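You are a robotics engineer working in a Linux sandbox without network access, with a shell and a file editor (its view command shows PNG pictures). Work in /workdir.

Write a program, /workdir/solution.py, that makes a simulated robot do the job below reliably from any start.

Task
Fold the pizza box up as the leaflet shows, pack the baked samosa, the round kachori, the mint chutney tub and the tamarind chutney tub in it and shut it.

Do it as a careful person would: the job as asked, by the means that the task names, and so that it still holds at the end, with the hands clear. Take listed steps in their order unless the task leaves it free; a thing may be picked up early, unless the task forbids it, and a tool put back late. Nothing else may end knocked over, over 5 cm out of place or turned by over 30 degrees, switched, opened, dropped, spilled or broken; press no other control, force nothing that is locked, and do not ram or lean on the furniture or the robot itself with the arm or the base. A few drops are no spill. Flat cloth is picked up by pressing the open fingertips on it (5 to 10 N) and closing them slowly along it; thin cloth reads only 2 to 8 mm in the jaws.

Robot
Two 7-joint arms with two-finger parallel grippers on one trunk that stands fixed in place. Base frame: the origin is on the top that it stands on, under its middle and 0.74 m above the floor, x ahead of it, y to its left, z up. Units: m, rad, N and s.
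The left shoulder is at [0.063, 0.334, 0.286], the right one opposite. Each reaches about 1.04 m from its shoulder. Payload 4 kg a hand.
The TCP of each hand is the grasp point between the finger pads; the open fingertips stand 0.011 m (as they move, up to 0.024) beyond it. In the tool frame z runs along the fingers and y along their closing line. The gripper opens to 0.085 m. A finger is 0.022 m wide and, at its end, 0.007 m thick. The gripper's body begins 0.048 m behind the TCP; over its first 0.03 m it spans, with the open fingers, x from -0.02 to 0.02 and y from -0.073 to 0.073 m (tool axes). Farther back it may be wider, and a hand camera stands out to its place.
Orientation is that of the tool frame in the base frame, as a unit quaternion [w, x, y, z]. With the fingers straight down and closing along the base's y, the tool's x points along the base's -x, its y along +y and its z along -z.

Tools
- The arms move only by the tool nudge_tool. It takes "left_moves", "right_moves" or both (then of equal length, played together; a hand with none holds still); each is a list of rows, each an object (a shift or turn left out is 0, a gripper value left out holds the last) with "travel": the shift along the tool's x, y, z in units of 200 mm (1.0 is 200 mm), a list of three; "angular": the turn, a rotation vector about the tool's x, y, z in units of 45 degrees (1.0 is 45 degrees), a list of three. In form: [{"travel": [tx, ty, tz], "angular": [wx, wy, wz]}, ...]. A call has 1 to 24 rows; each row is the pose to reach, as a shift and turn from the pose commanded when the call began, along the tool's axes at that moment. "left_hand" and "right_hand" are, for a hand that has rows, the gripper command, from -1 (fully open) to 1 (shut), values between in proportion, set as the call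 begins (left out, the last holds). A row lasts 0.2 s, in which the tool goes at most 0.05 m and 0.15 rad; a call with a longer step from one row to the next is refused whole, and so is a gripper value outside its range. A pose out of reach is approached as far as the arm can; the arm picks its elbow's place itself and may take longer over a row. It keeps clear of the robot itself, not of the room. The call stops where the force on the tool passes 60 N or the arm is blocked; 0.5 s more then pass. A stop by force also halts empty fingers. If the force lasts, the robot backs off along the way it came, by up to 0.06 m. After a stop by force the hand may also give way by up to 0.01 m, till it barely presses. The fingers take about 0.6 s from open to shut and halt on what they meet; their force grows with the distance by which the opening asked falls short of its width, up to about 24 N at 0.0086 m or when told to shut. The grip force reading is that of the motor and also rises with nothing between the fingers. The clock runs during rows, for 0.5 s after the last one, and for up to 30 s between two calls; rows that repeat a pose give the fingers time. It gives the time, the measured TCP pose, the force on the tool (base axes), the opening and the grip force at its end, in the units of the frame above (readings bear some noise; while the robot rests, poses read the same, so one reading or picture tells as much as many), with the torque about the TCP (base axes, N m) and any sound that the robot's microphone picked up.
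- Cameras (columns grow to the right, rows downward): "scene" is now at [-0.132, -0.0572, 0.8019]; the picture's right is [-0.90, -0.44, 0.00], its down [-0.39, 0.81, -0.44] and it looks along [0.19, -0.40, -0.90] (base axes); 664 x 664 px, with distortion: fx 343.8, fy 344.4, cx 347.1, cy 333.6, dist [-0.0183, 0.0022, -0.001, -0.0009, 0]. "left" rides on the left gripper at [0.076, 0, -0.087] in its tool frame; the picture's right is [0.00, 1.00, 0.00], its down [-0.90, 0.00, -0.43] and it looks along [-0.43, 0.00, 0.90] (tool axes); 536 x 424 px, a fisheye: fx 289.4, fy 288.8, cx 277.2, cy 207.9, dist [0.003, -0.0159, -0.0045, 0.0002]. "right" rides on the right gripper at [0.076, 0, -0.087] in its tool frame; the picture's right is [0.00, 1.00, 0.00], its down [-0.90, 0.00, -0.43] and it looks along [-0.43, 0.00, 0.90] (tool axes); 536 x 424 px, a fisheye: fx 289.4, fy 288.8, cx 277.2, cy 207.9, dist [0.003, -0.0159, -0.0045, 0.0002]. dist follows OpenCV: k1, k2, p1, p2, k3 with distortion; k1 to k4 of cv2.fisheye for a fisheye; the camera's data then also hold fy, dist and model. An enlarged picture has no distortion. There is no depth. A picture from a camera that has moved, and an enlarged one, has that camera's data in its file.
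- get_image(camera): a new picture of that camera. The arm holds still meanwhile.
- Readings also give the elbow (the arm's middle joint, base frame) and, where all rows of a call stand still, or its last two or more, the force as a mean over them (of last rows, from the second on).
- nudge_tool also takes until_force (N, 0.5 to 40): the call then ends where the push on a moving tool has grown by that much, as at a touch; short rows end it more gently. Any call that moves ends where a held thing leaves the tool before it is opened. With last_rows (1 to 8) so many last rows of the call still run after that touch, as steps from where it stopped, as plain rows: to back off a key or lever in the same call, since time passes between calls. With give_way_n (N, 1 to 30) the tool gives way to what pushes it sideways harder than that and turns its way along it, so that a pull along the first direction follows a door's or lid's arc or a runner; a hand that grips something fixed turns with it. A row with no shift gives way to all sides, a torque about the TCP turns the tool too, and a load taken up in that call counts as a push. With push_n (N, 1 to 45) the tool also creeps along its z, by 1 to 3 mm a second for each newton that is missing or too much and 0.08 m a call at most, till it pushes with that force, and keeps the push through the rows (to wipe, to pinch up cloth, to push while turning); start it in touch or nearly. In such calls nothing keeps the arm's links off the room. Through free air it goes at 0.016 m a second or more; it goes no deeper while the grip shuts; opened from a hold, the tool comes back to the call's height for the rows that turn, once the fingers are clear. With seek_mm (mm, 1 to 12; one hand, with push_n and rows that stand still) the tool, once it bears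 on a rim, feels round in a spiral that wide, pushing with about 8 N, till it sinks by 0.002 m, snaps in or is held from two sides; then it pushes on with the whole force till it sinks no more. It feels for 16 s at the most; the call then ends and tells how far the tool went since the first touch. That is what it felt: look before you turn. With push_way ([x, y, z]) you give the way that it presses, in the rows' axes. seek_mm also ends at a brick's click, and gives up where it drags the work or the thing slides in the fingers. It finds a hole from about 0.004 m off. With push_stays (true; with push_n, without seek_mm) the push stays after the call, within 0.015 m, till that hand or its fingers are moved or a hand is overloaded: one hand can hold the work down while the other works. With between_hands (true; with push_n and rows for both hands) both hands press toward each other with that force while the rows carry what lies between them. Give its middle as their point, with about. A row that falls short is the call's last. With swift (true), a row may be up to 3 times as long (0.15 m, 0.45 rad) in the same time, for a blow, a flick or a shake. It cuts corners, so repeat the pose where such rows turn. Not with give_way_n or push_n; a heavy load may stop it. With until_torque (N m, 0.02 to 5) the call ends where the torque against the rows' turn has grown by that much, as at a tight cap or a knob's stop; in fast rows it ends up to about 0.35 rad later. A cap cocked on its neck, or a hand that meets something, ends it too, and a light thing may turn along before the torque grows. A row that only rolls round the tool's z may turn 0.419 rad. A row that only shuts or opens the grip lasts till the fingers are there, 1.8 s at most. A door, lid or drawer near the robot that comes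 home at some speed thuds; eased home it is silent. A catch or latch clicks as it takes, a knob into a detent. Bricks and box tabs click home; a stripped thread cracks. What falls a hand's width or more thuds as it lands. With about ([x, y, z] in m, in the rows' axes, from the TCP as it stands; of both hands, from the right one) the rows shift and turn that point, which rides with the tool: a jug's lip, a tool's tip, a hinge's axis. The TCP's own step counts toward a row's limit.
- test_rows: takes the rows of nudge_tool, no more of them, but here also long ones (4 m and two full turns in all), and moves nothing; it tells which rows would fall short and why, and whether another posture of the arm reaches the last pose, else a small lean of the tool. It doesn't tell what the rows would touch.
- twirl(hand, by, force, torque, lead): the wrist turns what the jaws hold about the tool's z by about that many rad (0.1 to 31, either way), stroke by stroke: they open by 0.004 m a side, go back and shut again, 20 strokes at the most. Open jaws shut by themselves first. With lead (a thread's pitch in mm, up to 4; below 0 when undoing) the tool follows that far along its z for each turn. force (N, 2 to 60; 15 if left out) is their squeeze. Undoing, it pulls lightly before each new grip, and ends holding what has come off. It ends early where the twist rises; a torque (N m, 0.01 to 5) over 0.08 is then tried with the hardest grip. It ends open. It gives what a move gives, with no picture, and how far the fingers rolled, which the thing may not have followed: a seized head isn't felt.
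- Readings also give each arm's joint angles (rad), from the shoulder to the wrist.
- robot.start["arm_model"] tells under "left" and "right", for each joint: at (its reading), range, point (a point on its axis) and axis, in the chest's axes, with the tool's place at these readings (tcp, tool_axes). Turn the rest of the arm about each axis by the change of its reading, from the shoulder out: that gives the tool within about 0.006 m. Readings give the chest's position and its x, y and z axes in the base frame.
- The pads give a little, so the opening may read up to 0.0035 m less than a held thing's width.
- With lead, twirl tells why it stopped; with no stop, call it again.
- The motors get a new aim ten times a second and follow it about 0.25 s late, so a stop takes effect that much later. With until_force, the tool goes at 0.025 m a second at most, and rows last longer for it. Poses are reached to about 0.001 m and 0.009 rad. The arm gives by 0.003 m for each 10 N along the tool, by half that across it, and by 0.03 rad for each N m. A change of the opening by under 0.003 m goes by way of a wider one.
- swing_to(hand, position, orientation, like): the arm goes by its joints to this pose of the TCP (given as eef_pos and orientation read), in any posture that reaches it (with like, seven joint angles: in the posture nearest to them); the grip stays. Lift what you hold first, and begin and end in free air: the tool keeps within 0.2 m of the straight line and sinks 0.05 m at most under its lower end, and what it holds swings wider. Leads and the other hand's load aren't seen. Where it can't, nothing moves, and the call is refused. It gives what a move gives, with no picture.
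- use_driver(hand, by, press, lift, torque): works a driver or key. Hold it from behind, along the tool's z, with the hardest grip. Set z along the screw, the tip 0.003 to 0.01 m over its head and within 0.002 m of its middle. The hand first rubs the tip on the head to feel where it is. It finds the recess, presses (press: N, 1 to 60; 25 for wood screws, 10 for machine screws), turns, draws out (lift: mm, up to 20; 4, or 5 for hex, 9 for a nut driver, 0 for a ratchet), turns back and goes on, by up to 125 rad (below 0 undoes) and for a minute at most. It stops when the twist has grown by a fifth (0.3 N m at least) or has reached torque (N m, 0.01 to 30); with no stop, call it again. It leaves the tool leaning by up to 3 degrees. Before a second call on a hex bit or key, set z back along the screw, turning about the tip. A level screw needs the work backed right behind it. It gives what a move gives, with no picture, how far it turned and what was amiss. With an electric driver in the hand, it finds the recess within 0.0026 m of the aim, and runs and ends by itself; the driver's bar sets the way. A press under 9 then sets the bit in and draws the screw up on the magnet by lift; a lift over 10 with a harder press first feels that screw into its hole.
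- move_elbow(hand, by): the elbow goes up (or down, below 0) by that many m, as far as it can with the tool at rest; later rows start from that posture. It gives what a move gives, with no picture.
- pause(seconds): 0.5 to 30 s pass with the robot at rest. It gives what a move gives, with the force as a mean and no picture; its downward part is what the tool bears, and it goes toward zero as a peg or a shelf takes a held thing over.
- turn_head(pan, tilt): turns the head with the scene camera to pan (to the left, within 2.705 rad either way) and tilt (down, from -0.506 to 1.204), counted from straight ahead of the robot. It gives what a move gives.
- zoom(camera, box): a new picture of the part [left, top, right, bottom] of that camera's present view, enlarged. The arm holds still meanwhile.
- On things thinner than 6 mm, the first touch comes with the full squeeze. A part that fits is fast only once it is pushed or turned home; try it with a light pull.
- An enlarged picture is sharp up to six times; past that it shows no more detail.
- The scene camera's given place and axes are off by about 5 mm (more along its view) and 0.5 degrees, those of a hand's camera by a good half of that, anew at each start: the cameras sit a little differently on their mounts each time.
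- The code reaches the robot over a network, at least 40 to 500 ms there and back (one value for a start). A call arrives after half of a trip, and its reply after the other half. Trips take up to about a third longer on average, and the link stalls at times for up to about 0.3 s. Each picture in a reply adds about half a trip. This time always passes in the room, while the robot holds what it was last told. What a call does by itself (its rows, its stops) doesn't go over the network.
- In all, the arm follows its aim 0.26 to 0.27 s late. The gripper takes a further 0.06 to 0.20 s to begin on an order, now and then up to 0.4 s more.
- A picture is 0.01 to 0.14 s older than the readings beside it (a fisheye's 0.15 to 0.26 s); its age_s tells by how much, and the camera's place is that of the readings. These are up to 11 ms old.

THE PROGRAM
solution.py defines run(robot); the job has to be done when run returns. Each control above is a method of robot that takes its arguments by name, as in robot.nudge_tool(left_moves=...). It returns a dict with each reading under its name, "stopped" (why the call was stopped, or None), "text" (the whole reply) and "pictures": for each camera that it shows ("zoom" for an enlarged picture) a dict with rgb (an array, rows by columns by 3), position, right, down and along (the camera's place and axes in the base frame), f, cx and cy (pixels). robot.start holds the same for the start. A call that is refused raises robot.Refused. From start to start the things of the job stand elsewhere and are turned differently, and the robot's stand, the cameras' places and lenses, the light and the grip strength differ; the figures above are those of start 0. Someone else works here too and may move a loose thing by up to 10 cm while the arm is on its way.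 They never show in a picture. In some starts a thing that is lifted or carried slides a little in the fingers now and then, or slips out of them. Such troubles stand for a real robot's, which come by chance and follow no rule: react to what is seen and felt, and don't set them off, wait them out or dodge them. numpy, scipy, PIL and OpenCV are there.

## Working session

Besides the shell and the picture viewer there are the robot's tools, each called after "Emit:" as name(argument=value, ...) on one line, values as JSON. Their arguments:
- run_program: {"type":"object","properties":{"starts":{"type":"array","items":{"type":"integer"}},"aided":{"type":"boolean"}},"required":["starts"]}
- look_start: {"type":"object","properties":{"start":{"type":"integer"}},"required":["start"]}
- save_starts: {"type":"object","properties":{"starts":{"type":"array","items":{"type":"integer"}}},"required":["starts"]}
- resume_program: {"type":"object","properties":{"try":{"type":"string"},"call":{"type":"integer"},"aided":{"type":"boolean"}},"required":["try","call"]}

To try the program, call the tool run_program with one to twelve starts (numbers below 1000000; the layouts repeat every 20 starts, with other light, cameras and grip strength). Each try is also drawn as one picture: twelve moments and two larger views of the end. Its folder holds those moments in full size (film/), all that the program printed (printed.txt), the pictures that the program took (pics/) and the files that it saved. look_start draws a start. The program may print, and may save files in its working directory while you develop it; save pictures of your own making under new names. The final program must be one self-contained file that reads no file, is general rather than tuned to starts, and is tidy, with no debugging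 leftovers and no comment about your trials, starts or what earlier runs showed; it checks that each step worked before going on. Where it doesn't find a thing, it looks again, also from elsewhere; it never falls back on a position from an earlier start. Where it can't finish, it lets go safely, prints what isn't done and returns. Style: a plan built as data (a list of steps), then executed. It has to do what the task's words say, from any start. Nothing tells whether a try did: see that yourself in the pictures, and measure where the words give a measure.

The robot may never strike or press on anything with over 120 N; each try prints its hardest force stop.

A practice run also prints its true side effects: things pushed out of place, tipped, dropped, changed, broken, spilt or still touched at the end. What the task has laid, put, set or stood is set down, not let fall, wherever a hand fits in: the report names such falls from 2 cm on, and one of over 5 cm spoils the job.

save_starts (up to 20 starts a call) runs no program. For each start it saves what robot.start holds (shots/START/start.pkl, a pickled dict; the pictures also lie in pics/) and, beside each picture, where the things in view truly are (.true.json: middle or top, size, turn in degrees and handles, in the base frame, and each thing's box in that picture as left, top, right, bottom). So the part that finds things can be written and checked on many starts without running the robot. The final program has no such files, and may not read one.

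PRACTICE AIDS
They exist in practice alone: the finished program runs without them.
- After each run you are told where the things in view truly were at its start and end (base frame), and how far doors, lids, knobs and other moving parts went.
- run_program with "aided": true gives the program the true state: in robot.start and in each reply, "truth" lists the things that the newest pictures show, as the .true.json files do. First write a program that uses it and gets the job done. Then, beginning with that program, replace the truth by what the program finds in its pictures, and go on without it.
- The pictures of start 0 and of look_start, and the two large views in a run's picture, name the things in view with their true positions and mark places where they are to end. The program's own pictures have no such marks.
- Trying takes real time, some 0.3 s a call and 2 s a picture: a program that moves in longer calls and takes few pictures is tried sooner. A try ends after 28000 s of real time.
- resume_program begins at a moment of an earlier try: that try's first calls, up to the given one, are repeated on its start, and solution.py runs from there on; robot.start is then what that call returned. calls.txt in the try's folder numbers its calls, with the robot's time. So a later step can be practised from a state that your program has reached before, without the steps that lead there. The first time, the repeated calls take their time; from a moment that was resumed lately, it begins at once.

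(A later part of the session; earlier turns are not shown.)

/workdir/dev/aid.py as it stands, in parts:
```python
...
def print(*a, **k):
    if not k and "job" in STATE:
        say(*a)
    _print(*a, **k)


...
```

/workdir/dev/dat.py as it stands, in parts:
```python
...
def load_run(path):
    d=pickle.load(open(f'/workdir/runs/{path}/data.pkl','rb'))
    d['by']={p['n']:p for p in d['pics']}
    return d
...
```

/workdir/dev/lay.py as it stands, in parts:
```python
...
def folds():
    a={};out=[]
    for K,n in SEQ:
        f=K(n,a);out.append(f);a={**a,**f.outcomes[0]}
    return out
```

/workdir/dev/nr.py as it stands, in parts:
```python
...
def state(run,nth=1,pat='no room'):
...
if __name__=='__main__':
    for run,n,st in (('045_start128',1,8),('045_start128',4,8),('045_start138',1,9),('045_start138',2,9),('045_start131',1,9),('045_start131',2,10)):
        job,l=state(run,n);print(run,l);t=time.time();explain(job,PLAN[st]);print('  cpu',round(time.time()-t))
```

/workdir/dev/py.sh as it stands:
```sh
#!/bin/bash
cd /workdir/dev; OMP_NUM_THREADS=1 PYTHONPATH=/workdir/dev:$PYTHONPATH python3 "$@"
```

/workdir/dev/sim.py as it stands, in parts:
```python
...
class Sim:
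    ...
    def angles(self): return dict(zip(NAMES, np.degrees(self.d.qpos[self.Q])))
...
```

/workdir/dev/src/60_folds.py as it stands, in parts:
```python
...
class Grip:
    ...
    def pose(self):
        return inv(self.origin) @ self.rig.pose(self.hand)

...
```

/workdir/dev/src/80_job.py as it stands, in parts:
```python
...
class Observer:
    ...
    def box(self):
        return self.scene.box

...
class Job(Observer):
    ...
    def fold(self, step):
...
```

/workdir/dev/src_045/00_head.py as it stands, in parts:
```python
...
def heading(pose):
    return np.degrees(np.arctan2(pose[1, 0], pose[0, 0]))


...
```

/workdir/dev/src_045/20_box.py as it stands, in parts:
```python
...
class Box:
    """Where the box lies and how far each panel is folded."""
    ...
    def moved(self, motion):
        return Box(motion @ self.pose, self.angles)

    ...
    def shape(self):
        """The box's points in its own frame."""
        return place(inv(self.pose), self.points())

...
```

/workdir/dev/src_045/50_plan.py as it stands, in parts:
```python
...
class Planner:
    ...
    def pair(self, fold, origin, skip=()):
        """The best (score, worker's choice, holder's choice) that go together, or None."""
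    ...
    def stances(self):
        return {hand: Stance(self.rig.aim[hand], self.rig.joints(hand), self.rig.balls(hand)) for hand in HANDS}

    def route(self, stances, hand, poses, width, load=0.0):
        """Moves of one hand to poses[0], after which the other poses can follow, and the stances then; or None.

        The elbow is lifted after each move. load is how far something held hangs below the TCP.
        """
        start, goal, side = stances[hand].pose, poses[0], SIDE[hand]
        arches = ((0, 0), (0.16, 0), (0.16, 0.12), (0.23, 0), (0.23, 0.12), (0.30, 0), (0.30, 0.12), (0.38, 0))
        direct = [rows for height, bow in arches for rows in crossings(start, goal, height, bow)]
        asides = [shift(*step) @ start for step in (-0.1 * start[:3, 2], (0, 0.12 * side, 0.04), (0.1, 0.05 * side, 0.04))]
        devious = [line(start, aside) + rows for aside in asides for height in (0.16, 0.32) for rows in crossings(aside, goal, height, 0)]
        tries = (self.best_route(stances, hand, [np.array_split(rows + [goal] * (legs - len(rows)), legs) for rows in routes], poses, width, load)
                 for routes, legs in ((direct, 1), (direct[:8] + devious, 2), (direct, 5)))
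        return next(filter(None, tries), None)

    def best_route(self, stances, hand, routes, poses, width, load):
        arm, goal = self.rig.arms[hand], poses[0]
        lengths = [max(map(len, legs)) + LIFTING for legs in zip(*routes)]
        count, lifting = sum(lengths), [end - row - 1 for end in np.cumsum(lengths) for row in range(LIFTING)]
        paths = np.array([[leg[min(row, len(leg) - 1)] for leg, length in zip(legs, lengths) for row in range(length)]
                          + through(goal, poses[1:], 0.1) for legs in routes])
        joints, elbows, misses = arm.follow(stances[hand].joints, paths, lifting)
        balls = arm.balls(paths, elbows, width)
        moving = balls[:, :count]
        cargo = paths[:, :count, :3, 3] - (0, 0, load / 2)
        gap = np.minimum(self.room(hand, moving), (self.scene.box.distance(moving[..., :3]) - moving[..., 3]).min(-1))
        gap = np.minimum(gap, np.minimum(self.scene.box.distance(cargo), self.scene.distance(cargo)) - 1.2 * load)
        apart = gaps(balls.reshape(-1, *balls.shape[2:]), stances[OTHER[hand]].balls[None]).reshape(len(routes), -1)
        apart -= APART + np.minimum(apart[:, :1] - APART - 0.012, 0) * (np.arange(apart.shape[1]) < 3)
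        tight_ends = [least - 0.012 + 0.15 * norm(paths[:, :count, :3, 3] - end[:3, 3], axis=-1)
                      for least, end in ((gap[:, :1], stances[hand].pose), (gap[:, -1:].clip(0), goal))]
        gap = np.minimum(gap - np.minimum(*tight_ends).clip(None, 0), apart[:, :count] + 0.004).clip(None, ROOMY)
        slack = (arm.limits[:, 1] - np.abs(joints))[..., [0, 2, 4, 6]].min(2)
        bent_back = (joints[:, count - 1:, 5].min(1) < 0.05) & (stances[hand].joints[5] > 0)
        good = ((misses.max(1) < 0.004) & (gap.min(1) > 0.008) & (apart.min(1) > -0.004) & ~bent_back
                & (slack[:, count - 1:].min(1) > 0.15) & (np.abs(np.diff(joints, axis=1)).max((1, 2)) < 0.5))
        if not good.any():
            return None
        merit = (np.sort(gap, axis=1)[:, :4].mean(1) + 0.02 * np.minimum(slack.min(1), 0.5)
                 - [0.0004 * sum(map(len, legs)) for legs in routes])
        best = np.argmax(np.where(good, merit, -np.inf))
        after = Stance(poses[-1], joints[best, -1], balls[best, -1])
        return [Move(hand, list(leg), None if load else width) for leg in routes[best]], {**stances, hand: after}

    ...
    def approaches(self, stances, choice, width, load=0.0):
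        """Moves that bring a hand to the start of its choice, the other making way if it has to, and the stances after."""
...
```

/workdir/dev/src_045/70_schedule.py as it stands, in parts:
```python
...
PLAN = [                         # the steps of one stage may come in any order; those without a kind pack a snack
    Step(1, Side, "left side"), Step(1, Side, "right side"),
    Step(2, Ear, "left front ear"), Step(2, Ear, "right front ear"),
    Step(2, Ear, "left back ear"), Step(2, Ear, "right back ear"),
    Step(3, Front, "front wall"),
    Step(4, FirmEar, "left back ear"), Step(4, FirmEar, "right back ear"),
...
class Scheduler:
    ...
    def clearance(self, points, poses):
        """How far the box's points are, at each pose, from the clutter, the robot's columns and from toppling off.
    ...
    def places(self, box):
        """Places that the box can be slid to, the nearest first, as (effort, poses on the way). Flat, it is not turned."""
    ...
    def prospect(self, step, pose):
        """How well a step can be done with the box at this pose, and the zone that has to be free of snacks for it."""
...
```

```bash
cd /workdir/dev; cat x.sh; cat dat.py | head -30; cat > /tmp/v.py <<'EOF'
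from nr import *
import inspect, textwrap
import dat
src=open('/workdir/dev/src/50_plan.py').read()
i=src.index('    def best_route'); j=src.index('        if not good.any():')
body=textwrap.dedent(src[i:j])+'''    DIAG.append(dict(miss=(misses.max(1)<0.004), gap=gap.min(1)>0.008, apart=apart.min(1)>-0.004, bent=~bent_back, slack=slack[:,count-1:].min(1)>0.15, jump=np.abs(np.diff(joints,axis=1)).max((1,2))<0.5, misses=misses, joints=joints, count=count, gaps=gap, aparts=apart))
'''
DIAG=[]
g=dict(vars(dat)); g['DIAG']=DIAG
exec(body,g)
diag=g['best_route']
for run,n,st in (('045_start138',1,9),('045_start138',2,9),('045_start131',1,9),('045_start131',2,10)):
    job,l=state(run,n);print(run,l, job.box.pose[:2,3], heading(job.box.pose))
    step=PLAN[st];fold=step.kind(step.name,job.box.angles);pl=job.planner;resting=job.box
    p=pl.pair(fold,resting.pose)
    if not p: print('no pair');continue
    s,w,h=p;ap=next(pl.approaches(pl.stances(),h,0.0))
    job.scene.box=fold.held.moved(resting.pose)
    DIAG.clear()
    pl.best_route=lambda *a: diag(pl,*a)
    pl.route(ap[1],w.hand,w.poses,0.0)
    print(w.hand,w.style,'start',ap[1][w.hand].joints, ap[1][w.hand].pose[:3,3], 'goal', w.poses[0][:3,3])
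    for d in DIAG:
        print({k:int(d[k].sum()) for k in ('miss','gap','apart','bent','slack','jump')}, len(d['miss']))
    d=DIAG[0];k=np.argmax(sum(d[k].astype(int) for k in ('miss','gap','apart','bent','slack','jump')));print({kk:d[kk][k] for kk in ('miss','gap','apart','bent','slack','jump')})
    print(np.c_[d['joints'][k,d['count']-1:],d['misses'][k,d['count']-1:],d['aparts'][k,d['count']-1:]])
EOF
./x.sh aid.py 2>&1 | tail -1; cd /workdir; dev/x.sh dev/aid.py; cd dev; ./py.sh /tmp/v.py
```

```text
#!/bin/bash
# dev/x.sh files... : experiment build
cd /workdir; cat dev/src/[0-9]*.py "$@" > solution.py; python3 -m py_compile solution.py
# helpers for data.pkl of a run
from lay import *
def load_run(path):
    d=pickle.load(open(f'/workdir/runs/{path}/data.pkl','rb'))
    d['by']={p['n']:p for p in d['pics']}
    return d
def photo_n(d,n,fix=None):
    p=d['by'][n];pic=dict(p['picture'],rgb=cv2.imdecode(p['picture']['rgb'],1))
    return Photo(pic,p['camera'],p['robot'],p['fix'] if fix is None else fix).develop(d['greys'][p['camera']])
def rgb_n(d,n): return cv2.imdecode(d['by'][n]['picture']['rgb'],1)
def sheet(ims,cols,name='a',scale=1):
    h=max(i.shape[0] for i in ims);w=max(i.shape[1] for i in ims);rows=-(-len(ims)//cols)
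    S=np.zeros((rows*h,cols*w,3),np.uint8)
    for k,i in enumerate(ims): S[k//cols*h:k//cols*h+i.shape[0],k%cols*w:k%cols*w+i.shape[1]]=i
    cv2.imwrite(f'/workdir/my/{name}.png',cv2.resize(S,None,fx=scale,fy=scale,interpolation=cv2.INTER_AREA)[...,::-1])
cat: aid.py: No such file or directory
045_start138 ## [663s] Setback: the hands have no room to fold the back wall [ 0.501 -0.272] 45.372167696018444
left (0, -12, -1, 25) start [-0.23  0.17  0.48  1.57 -0.08  1.42  2.28] [0.37  0.552 0.343] goal [0.222 0.006 0.107]
{'miss': 8, 'gap': 5, 'apart': 16, 'bent': 8, 'slack': 8, 'jump': 11} 16
{'miss': 10, 'gap': 9, 'apart': 20, 'bent': 10, 'slack': 10, 'jump': 11} 20
{'miss': 8, 'gap': 5, 'apart': 16, 'bent': 8, 'slack': 8, 'jump': 11} 16
{'miss': np.True_, 'gap': np.True_, 'apart': np.True_, 'bent': np.False_, 'slack': np.True_, 'jump': np.True_}
[[ 1.245  0.484 -0.023  2.001  0.281  0.776 -0.7    0.     0.187]
 [ 1.277  0.665  0.021  2.058  0.339  0.541 -0.783  0.     0.183]
 [ 1.404  0.619  0.13   2.172  0.424  0.393 -0.903  0.     0.205]
 [ 1.593  0.598  0.308  2.283  0.525  0.235 -1.049  0.     0.231]
 [ 1.848  0.625  0.567  2.39   0.607  0.056 -1.186  0.     0.247]
 [ 2.097  0.714  0.829  2.491  0.601 -0.136 -1.248  0.     0.259]
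 [ 1.913  0.491  0.667  2.346  0.69   0.159 -1.191  0.     0.222]
 [ 1.658  0.36   0.416  2.173  0.627  0.411 -1.012  0.     0.196]
 [ 1.497  0.315  0.29   1.983  0.503  0.597 -0.792  0.     0.17 ]
 [ 1.381  0.373  0.244  1.762  0.393  0.714 -0.603  0.     0.138]
 [ 1.29   0.454  0.211  1.515  0.311  0.847 -0.458  0.     0.108]
 [ 1.208  0.606  0.19   1.261  0.25   0.926 -0.361  0.     0.077]
 [ 1.137  0.782  0.169  0.938  0.203  1.057 -0.28   0.     0.024]
 [ 1.225  0.591  0.2    1.328  0.259  0.879 -0.383  0.     0.079]
 [ 1.336  0.434  0.243  1.63   0.333  0.764 -0.511  0.     0.119]
 [ 1.476  0.291  0.289  1.884  0.434  0.698 -0.683  0.     0.158]
 [ 1.641  0.156  0.312  2.101  0.562  0.692 -0.915  0.     0.204]]
045_start138 ## [772s] Setback: the hands have no room to fold the back wall [ 0.5   -0.335] 41.61065606695004
left (-0.04, -12, -1, 25) start [ 0.57  0.5  -0.17  1.39 -0.28  0.99  1.76] [ 0.449 -0.109  0.278] goal [ 0.27  -0.013  0.107]
{'miss': 8, 'gap': 8, 'apart': 16, 'bent': 8, 'slack': 8, 'jump': 16} 16
{'miss': 10, 'gap': 10, 'apart': 20, 'bent': 10, 'slack': 10, 'jump': 20} 20
{'miss': 8, 'gap': 8, 'apart': 16, 'bent': 8, 'slack': 8, 'jump': 16} 16
{'miss': np.True_, 'gap': np.True_, 'apart': np.True_, 'bent': np.False_, 'slack': np.True_, 'jump': np.True_}
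[[ 1.241  0.531  0.099  1.905  0.213  0.783 -0.466  0.     0.191]
 [ 1.252  0.7    0.116  1.959  0.234  0.564 -0.518  0.     0.188]
 [ 1.341  0.651  0.196  2.082  0.294  0.398 -0.6    0.     0.208]
 [ 1.475  0.623  0.329  2.203  0.362  0.222 -0.698  0.     0.231]
 [ 1.659  0.632  0.525  2.321  0.41   0.029 -0.786  0.     0.25 ]
 [ 1.846  0.687  0.728  2.434  0.395 -0.178 -0.824  0.     0.261]
 [ 1.722  0.512  0.622  2.275  0.477  0.099 -0.791  0.     0.227]
 [ 1.535  0.409  0.428  2.092  0.464  0.347 -0.689  0.     0.203]
 [ 1.394  0.376  0.299  1.89   0.385  0.552 -0.539  0.     0.18 ]
 [ 1.292  0.443  0.239  1.65   0.298  0.697 -0.398  0.     0.152]
 [ 1.217  0.535  0.202  1.379  0.234  0.857 -0.291  0.     0.125]
 [ 1.151  0.702  0.181  1.083  0.185  0.972 -0.219  0.     0.084]
 [ 1.091  0.914  0.165  0.671  0.142  1.162 -0.155  0.     0.038]
 [ 1.162  0.68   0.184  1.163  0.196  0.918 -0.239  0.001  0.083]
 [ 1.247  0.509  0.221  1.503  0.256  0.766 -0.335  0.     0.136]
 [ 1.36   0.356  0.272  1.787  0.342  0.662 -0.464  0.     0.17 ]
 [ 1.506  0.211  0.328  2.033  0.47   0.607 -0.654  0.     0.21 ]]
045_start131 ## [718s] Setback: the hands have no room to fold the back wall [ 0.31  -0.361] 12.096576321992131
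left (-0.04, 12, -1, 25) start [ 1.22  0.03 -0.26  2.04  0.36  0.75 -2.4 ] [ 0.168 -0.052  0.274] goal [0.264 0.032 0.107]
{'miss': 8, 'gap': 8, 'apart': 16, 'bent': 8, 'slack': 8, 'jump': 14} 16
{'miss': 10, 'gap': 10, 'apart': 20, 'bent': 10, 'slack': 10, 'jump': 17} 20
{'miss': 8, 'gap': 8, 'apart': 16, 'bent': 8, 'slack': 8, 'jump': 14} 16
{'miss': np.True_, 'gap': np.True_, 'apart': np.True_, 'bent': np.False_, 'slack': np.True_, 'jump': np.True_}
[[ 0.776  0.49  -0.05   1.991 -0.222  0.782  0.705  0.     0.257]
 [ 0.76   0.673 -0.074  2.047 -0.258  0.547  0.768  0.     0.252]
 [ 0.631  0.636 -0.177  2.151 -0.33   0.404  0.879  0.     0.267]
 [ 0.452  0.626 -0.333  2.249 -0.408  0.257  1.009  0.     0.284]
 [ 0.229  0.66  -0.54   2.34  -0.463  0.099  1.132  0.     0.301]
 [ 0.006  0.744 -0.746  2.426 -0.457 -0.064  1.212  0.     0.319]
 [ 0.154  0.543 -0.66   2.294 -0.538  0.191  1.13   0.     0.284]
 [ 0.344  0.409 -0.504  2.136 -0.521  0.422  0.981  0.     0.259]
 [ 0.496  0.352 -0.396  1.956 -0.441  0.608  0.795  0.     0.226]
 [ 0.634  0.401 -0.336  1.742 -0.347  0.725  0.616  0.     0.177]
 [ 0.746  0.475 -0.291  1.501 -0.273  0.856  0.475  0.     0.137]
 [ 0.851  0.622 -0.254  1.253 -0.216  0.933  0.38   0.     0.074]
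 [ 0.942  0.79  -0.216  0.937 -0.177  1.061  0.305  0.     0.024]
 [ 0.828  0.608 -0.27   1.318 -0.22   0.886  0.398  0.     0.079]
 [ 0.691  0.46  -0.331  1.613 -0.286  0.773  0.522  0.     0.148]
 [ 0.517  0.327 -0.399  1.858 -0.384  0.71   0.695  0.     0.219]
 [ 0.307  0.199 -0.449  2.067 -0.513  0.708  0.938  0.     0.29 ]]
045_start131 ## [873s] Setback: the hands have no room to fold the left wing [ 0.352 -0.391] 13.349558292277806
right (-0.035, 24, 0, 1) start [-0.38  0.31  0.34  1.7  -0.34  1.51 -2.11] [ 0.364 -0.451  0.275] goal [ 0.142 -0.156  0.106]
{'miss': 0, 'gap': 1, 'apart': 10, 'bent': 16, 'slack': 0, 'jump': 3} 16
{'miss': 0, 'gap': 4, 'apart': 14, 'bent': 20, 'slack': 0, 'jump': 6} 20
{'miss': 0, 'gap': 1, 'apart': 9, 'bent': 16, 'slack': 0, 'jump': 5} 16
{'miss': np.False_, 'gap': np.False_, 'apart': np.True_, 'bent': np.True_, 'slack': np.False_, 'jump': np.True_}
[[-0.88  -0.969 -1.622  2.266 -0.655  1.148 -3.054  0.029  0.094]
 [-0.98  -1.143 -1.817  2.32  -0.929  1.032 -3.054  0.004  0.095]
 [-1.097 -1.094 -1.735  2.231 -0.813  1.072 -3.028  0.     0.046]
 [-1.22  -1.146 -1.812  2.181 -0.878  1.025 -2.969  0.     0.017]
 [-1.041 -1.013 -1.607  2.191 -0.673  1.168 -3.054  0.003  0.048]]
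```

```bash
cd /workdir/dev; grep -n "schedule\|Setback\|Stopped\|slide" ../runs/045_start138/story.txt | cut -c1-220; cat > /tmp/v.py <<'EOF'
from nr import *
job,l=state('045_start138',2);print(l, job.box.pose[:2,3], heading(job.box.pose), job.scene.edge, job.scene.to_wall)
d=load_run('045_start138')
job.scene.box=Box(*d['looks'][-1]['fit'])
print(job.box.pose[:2,3], heading(job.box.pose),{k:round(v) for k,v in job.box.angles.items()})
S=job.scheduler
print(S.clearance(job.box.shape(), job.box.pose[None]))
print(S.clearance(S.folds[PLAN[9]].bulk, job.box.pose[None]))
print(S.prospect(PLAN[9],job.box.pose)[0])
t=time.time()
for k,(spent,way) in enumerate(S.places(job.box)):
    print(k,round(spent,2),len(way),way[-1][:2,3],round(heading(way[-1])),round(S.prospect(PLAN[9],way[-1])[0],3))
    if k>40:break
print(time.time()-t)
EOF
./py.sh /tmp/v.py
```

```text
4:[54s] schedule cpu 12: 1 legs (0.163,0.072,-0) rs | 1 legs (0.329,-0.126,65) ls,lfe,rfe,lbe,rbe,fw,lbe,rbe | 1 legs (0.500,-0.275,45) bw,lw,rw,f | 1 legs (0.472,-0.273,45) bs,rk,mct,tct,l
7:[90s] slide to (0.163,0.072,-0)
21:[285s] slide to (0.329,-0.126,65)
49:[642s] slide to (0.500,-0.275,45)
52:[663s] Setback: the hands have no room to fold the back wall
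55:[691s] schedule cpu 5: 1 legs (0.500,-0.335,42) bw,lw,rw,f | 1 legs (0.482,-0.293,25) bs,rk,mct,tct,l
62:[758s] slide to (0.500,-0.335,42)
65:[772s] Setback: the hands have no room to fold the back wall
68:[799s] Stopped: there is no place where the hands can work on the back wall. Not done: fold the back wall, fold the left wing, fold the right wing, fold the flap, pack the baked samosa, pack the round kachori, pack th
## [772s] Setback: the hands have no room to fold the back wall [ 0.5   -0.335] 41.61065606695004 -0.05499999999999994 [1. 0. 0.]
[ 0.5   -0.336] 41.6091964948721 {'floor': 0, 'front wall': 90, 'wall top': 90, 'inner wall': 90, 'back wall': 0, 'lid': 0, 'flap': 0, 'right side': 90, 'right front ear': 90, 'right back ear': 99, 'right wing': 0, 'left side': 90, 'left front ear': 90, 'left back ear': 97, 'left wing': 0}
[[0.018 0.438 0.642 0.254 0.468]]
[[0.018 0.187 0.385 0.141 0.468]]
0.08818155935540134
0 0.0 1 [ 0.5   -0.336] 42 0.088
1 0.16 2 [ 0.495 -0.336] 45 0.088
2 0.17 2 [ 0.494 -0.353] 43 0.089
3 0.18 2 [ 0.498 -0.357] 45 0.089
4 0.18 2 [ 0.473 -0.342] 43 0.087
5 0.18 2 [ 0.488 -0.326] 33 0.074
6 0.18 2 [ 0.482 -0.309] 43 0.084
7 0.19 2 [ 0.494 -0.366] 39 0.086
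8 0.19 2 [ 0.499 -0.327] 56 0.073
9 0.19 2 [ 0.51  -0.337] 28 0.076
10 0.19 2 [ 0.496 -0.351] 53 0.086
11 0.19 2 [ 0.486 -0.305] 45 0.089
12 0.19 2 [ 0.499 -0.294] 41 0.081
13 0.2 2 [ 0.455 -0.323] 41 0.082
14 0.2 2 [ 0.472 -0.361] 47 0.085
15 0.2 2 [ 0.512 -0.344] 24 0.066
16 0.2 2 [ 0.488 -0.328] 60 -1
17 0.2 2 [ 0.452 -0.342] 39 0.085
18 0.2 2 [ 0.464 -0.334] 32 0.073
19 0.21 2 [ 0.496 -0.377] 50 0.083
20 0.21 2 [ 0.482 -0.377] 48 0.084
21 0.21 2 [ 0.475 -0.385] 40 0.088
22 0.21 2 [ 0.503 -0.289] 48 0.09
23 0.21 2 [ 0.462 -0.377] 44 0.083
24 0.21 2 [ 0.475 -0.316] 27 -1
25 0.21 2 [ 0.48 -0.29] 48 0.086
26 0.21 2 [ 0.49  -0.373] 30 0.08
27 0.21 2 [ 0.461 -0.302] 35 0.063
28 0.22 2 [ 0.491 -0.398] 43 0.088
29 0.22 2 [ 0.453 -0.336] 52 -1
30 0.22 2 [ 0.455 -0.344] 53 -1
31 0.22 2 [ 0.472 -0.331] 62 -1
32 0.22 2 [ 0.505 -0.271] 44 0.081
33 0.22 2 [ 0.468 -0.318] 59 -1
34 0.22 2 [ 0.459 -0.371] 51 0.069
35 0.22 2 [ 0.468 -0.388] 48 0.084
36 0.23 2 [ 0.447 -0.283] 41 0.053
37 0.23 2 [ 0.477 -0.408] 41 0.088
38 0.23 2 [ 0.469 -0.263] 42 0.048
39 0.23 2 [ 0.514 -0.374] 23 0.071
40 0.23 2 [ 0.501 -0.391] 54 0.073
41 0.23 2 [ 0.424 -0.336] 39 0.081
0.7059605121612549
```

```bash
cd /workdir/dev; cat src/30_photo.py | sed -n 85,223p; grep -n "look\|Setback\|fold \|TRUE" ../runs/045_start128/story.txt | tail -32 | cut -c1-230
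```

```text
    points, tangents = [], []
    for start, end in zip(outline, np.roll(outline, -1, 0)):
        count = int(np.ceil(norm(end - start) / spacing))
        points += [np.r_[start + (end - start) * i / count, 0] for i in range(count)]
        tangents += [np.r_[unit(end - start), 0]] * count
    return np.array(points), np.array(tangents)


DOUBT = 60                       # pixels by which an unlikely outcome has to fit better to be believed
BORDERS = [rim_of(panel.outline, 0.03)[0] for panel in PANELS.values()]
RIMS = [rim_of(panel.outline, 0.006) for panel in PANELS.values()]
RIM_PANEL = np.concatenate([[i] * len(points) for i, (points, _) in enumerate(RIMS)])
RIM_POINT, RIM_TANGENT = map(np.concatenate, zip(*RIMS))


def on_panels(box, panels, points):
    poses = np.array(list(box.panels().values()))[panels]
    return np.einsum("nij,...nj->...ni", poses[:, :3, :3], points) + poses[:, :3, 3]


def silhouette(photo, box, faces=(0,)):
    corners = [place(pose, border + (0, 0, z)) for pose, border in zip(box.panels().values(), BORDERS) for z in faces]
    polygons = np.split(photo.project(np.concatenate(corners)), np.cumsum([len(c) for c in corners])[:-1])
    return paint(np.zeros(photo.rgb.shape[:2], np.uint8), polygons)


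def overlap(photos, box):
    """Pixels of card less pixels of background that the box would cover."""
    return sum(int((silhouette(photo, box) * photo.evidence).sum()) for photo in photos)


def find_edges(photo, box, reach):
    """Match the box's outline with edges within reach pixels of it.

    Returns the matched points (panel, place on it), their pixels and normals, and how many were sought.
    """
    sides = RIM_POINT + RIM_TANGENT * 0.002 + np.array([[(0, 0, -CARD / 2)], [(0, 0, CARD / 2)]])
    faces = photo.project(on_panels(box, RIM_PANEL, sides))
    along = unit(photo.project(on_panels(box, RIM_PANEL, sides[0] + RIM_TANGENT * 0.001)) - faces[0])
    normals = np.r_[along[:, ::-1] * (1, -1), along[:, ::-1] * (-1, 1)]
    index = np.tile(np.arange(len(along)), 2)
    face = np.argmax((faces[:, index] * normals).sum(-1), axis=0)
    pixels, covered = faces[face, index], silhouette(photo, box, (-CARD / 2, CARD / 2))
    outer = np.flatnonzero((photo.sample(covered, pixels + normals * np.array([[[2.0]], [[5.0]]])).max(0) < 0.3)
                           & (photo.sample(photo.open, pixels + normals * np.array([[[-3.0]], [[4.0]]])).min(0) > 0.9))
    steps = np.arange(-reach - 1, reach + 1.1, 0.5)
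    lines = pixels[outer, None] + normals[outer, None] * steps[:, None]
    out = normals[outer, None]
    drop = photo.sample(photo.chroma, lines - out) - photo.sample(photo.chroma, lines + out)
    valid = (photo.sample(photo.card, lines - 2 * out) > 0.5) & (photo.sample(photo.plain, lines + 3 * out) > 0.5)
    best = np.argmax(np.where(valid, drop, 0)[:, 2:-2], axis=1) + 2
    rows = np.arange(len(outer))
    near = np.maximum(drop[rows[:, None], best[:, None] + np.arange(-2, 3)], 1e-6) ** 2
    offset = steps[best] + near @ np.arange(-1, 1.1, 0.5) / near.sum(1)
    good = valid[rows, best] & (drop[rows, best] > 0.04)
    hits = outer[good]
    return (RIM_PANEL[index[hits]], sides[face[hits], index[hits]],
            pixels[hits] + normals[hits] * offset[good, None], normals[hits], len(outer))


def refine(photos, box, loose, calibrate=False):
    """Fit the box's place and the loose creases (name: doubt in degrees) to its outline in the photos.

    With calibrate, the cameras' mounts are fitted as well.
    """
    fixes = {photo.camera: photo.fix for photo in photos} if calibrate else {}
    doubts = np.r_[0.05, 0.05, 20, list(loose.values()), ([0.003] * 3 + [0.005] * 3) * len(fixes)]

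    def unpack(values):
        values = values * doubts
        angles = {name: box.angles[name] + change for name, change in zip(loose, values[3:])}
        mounts = dict(zip(fixes, values[3 + len(loose):].reshape(-1, 6)))
        return Box(box.pose @ shift(*values[:2]) @ rz(values[2]), {**box.angles, **angles}), mounts

    def misfit(values, matches):
        trial, mounts = unpack(values)
        misses = [((photo.project(on_panels(trial, panels, points), mounts.get(photo.camera)) - pixels) * normals).sum(1)
                  for photo, (panels, points, pixels, normals, _) in zip(photos, matches)]
        return np.concatenate(misses)

    values = np.zeros(len(doubts))
    for reach, slack in ((10, 3), (6, 1.5), (3, 0.7)):
        matches = [find_edges(photo, unpack(values)[0], reach) for photo in photos]
        for _ in range(3):
            misses = misfit(values, matches)
            slopes = np.array([misfit(values + step, matches) - misses for step in 1e-3 * np.eye(len(values))]) / 1e-3
            weighted = slopes / (1 + (misses / slack) ** 2)
            values = values - np.linalg.solve(weighted @ slopes.T + np.eye(len(values)), weighted @ misses + values)
        for camera, mount in unpack(values)[1].items():
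            fixes[camera][:] = mount
    return unpack(values)[0]


def agreement(photos, box, reach=3):
    """The share of the box's outline that the photos show where it should be."""
    matches = [find_edges(photo, box, reach) for photo in photos]
    return sum(len(match[0]) for match in matches) / max(sum(match[-1] for match in matches), 1)


def slide_to_fit(photos, box, stride, creases=()):
    """Shift, turn and fold the box, in ever smaller strides, to where it covers the most card."""
    best = overlap(photos, box)
    while stride > 0.003:
        trials = []
        for s in (stride, -stride):
            swivel = shift(y=0.08) @ rz(300 * s) @ shift(y=-0.08)
            trials += [Box(box.pose @ move, box.angles) for move in (shift(x=s), shift(y=s), swivel)]
            trials += [box.folded({name: max(0, box.angles[name] + 500 * s)}) for name in creases]
        scores = [overlap(photos, trial) for trial in trials]
        if max(scores) > best:
            best, box = max(scores), trials[np.argmax(scores)]
        else:
            stride /= 2
    return box


def fit_box(photos, box, outcomes=({},)):
    """The box as the photos show it, starting from each of the outcomes (the first is the likeliest)."""
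    def swinging(state):
        return ["back wall", "lid"] if 3 < state.angles["back wall"] + state.angles["lid"] < 170 else []

    states = [box.folded(outcome) for outcome in outcomes]
    likeliest = max(states, key=lambda state: overlap(photos, state))
    stride = 0.012 if agreement(photos, likeliest, 6) > 0.6 else 0.048
    placed = slide_to_fit(photos, likeliest, stride, swinging(likeliest))
    fits = []
    for outcome in outcomes:
        state = placed.folded(outcome)
        state = slide_to_fit(photos, state, 0.012, swinging(state))
        loose = {name: 6 if name in outcome or name in LID_STRIP else 3
                 for name, angle in state.angles.items() if angle not in (0, 90)}
        fits.append(refine(photos, state, loose))
    return max(fits, key=lambda fit: overlap(photos, fit) + DOUBT * (fit is fits[0]))


def has_moved(photo, box, hidden):
    """Whether the photo shows background where the box should be, apart from what the hidden balls cover."""
    inside = ndimage.binary_erosion(silhouette(photo, box), iterations=14, border_value=1) & photo.open & ~photo.cover(hidden)
    return (inside & photo.plain).sum() > 300 + 0.01 * inside.sum()
35:        TRUE off [0.9 1. ] 0.0 tilt 0 rs=88 rfe=-45 rbe=82 ls=82 lfe=84 lbe=84 bs:11mm mct:6mm
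37:[462s]   look agree 1.00 cpu 0.1 pics 47 (0.324,-0.494,171) rs=88 rfe=-47 rbe=79 ls=90 lfe=84 lbe=82
38:        TRUE off [1.2 2.1] 0.1 tilt 0 rs=88 rfe=-45 rbe=82 ls=90 lfe=84 lbe=84 bs:11mm mct:6mm
39:[462s] fold right front ear worker left ((30, 0), -1) 0.034 holder ((0, 0.03), 60, 15) 0.041 cpu 0.4
40:[501s]   look agree 1.00 cpu 0.3 pics 50 (0.323,-0.494,171) rs=86 rfe=83 rbe=79 ls=91 lfe=84 lbe=81
41:        TRUE off [1.1 2.3] 0.1 tilt 0 rs=86 rfe=80 rbe=82 ls=90 lfe=84 lbe=84 bs:11mm mct:6mm
45:[549s]   look agree 1.00 cpu 0.1 pics 55 (0.311,-0.405,167) rs=87 rfe=82 rbe=81 ls=90 lfe=84 lbe=81
46:        TRUE off [0.1 1.4] -0.1 tilt 0 rs=86 rfe=80 rbe=82 ls=90 lfe=84 lbe=84 bs:8mm
47:[549s] fold front wall worker left (0, -12, 0, 1, 1) 0.034 holder ((-0.04, 0.05), 90, 27) 0.010 cpu 0.4
48:[623s]   look agree 1.00 cpu 0.3 pics 58 (0.312,-0.404,167) fw=91 wt=37 iw=39 rs=90 rfe=90 rbe=79 ls=90 lfe=90 lbe=81
49:        TRUE off [0.7 1.4] 0.1 tilt 0 fw=90 wt=84 iw=95 rs=90 rfe=90 rbe=82 ls=90 lfe=90 lbe=84 bs:8mm
51:[623s] fold left back ear worker right ((30, 0), -1) 0.041 holder ((0.04, 0), 270, 15) 0.022 cpu 0.4
52:[663s]   look agree 1.00 cpu 0.3 pics 61 (0.316,-0.402,169) fw=93 wt=41 iw=37 rs=90 rfe=90 rbe=80 ls=90 lfe=90 lbe=92
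53:        TRUE off [1.2 2.9] 0.3 tilt 0 fw=90 wt=84 iw=95 rs=90 rfe=90 rbe=81 ls=89 lfe=90 lbe=95 bs:8mm
54:[663s] Setback: the hands have no room to fold the right back ear
55:[670s]   look agree 1.00 cpu 0.1 pics 63 (0.316,-0.403,169) fw=91 wt=44 iw=35 rs=90 rfe=90 rbe=80 ls=90 lfe=90 lbe=90
56:        TRUE off [1.4 2. ] 0.4 tilt 0 fw=90 wt=84 iw=95 rs=90 rfe=90 rbe=81 ls=89 lfe=90 lbe=95 bs:8mm
58:[670s] Setback: the hands have no room to fold the right back ear
59:[680s]   look agree 1.00 cpu 0.1 pics 65 (0.316,-0.403,169) fw=91 wt=42 iw=36 rs=90 rfe=90 rbe=80 ls=90 lfe=90 lbe=89
60:        TRUE off [1.5 2.1] 0.4 tilt 0 fw=90 wt=84 iw=95 rs=90 rfe=90 rbe=81 ls=89 lfe=90 lbe=95 bs:8mm
63:[701s]   look agree 1.00 cpu 0.1 pics 68 (0.353,-0.400,173) fw=91 wt=34 iw=41 rs=90 rfe=90 rbe=81 ls=90 lfe=90 lbe=89
64:        TRUE off [0.9 1.2] -0.0 tilt 0 fw=90 wt=84 iw=95 rs=90 rfe=90 rbe=81 ls=90 lfe=90 lbe=95 bs:8mm
65:[701s] Setback: the hands have no room to fold the right back ear
66:[707s]   look agree 1.00 cpu 0.1 pics 70 (0.353,-0.400,173) fw=91 wt=33 iw=45 rs=90 rfe=90 rbe=81 ls=90 lfe=90 lbe=88
67:        TRUE off [1.  1.4] -0.0 tilt 0 fw=90 wt=84 iw=95 rs=90 rfe=90 rbe=81 ls=90 lfe=90 lbe=95 bs:8mm
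70:[738s]   look agree 1.00 cpu 0.1 pics 73 (0.352,-0.335,175) fw=91 wt=31 iw=45 rs=90 rfe=90 rbe=80 ls=90 lfe=90 lbe=88
71:        TRUE off [1.7 2.3] 0.4 tilt 0 fw=90 wt=84 iw=95 rs=90 rfe=90 rbe=81 ls=90 lfe=90 lbe=95 bs:8mm
72:[738s] Setback: the hands have no room to fold the right back ear
73:[752s]   look agree 1.00 cpu 0.1 pics 75 (0.352,-0.336,175) fw=91 wt=32 iw=48 rs=90 rfe=90 rbe=81 ls=90 lfe=90 lbe=87
74:        TRUE off [1.5 1.5] 0.4 tilt 0 fw=90 wt=84 iw=95 rs=90 rfe=90 rbe=81 ls=90 lfe=90 lbe=95 bs:8mm
77:[781s]   look agree 1.00 cpu 0.1 pics 78 (0.358,-0.286,173) fw=91 wt=30 iw=47 rs=90 rfe=90 rbe=80 ls=90 lfe=90 lbe=87
78:        TRUE off [0.5 1.8] -0.3 tilt 0 fw=90 wt=84 iw=95 rs=90 rfe=90 rbe=81 ls=90 lfe=90 lbe=95 bs:8mm
```

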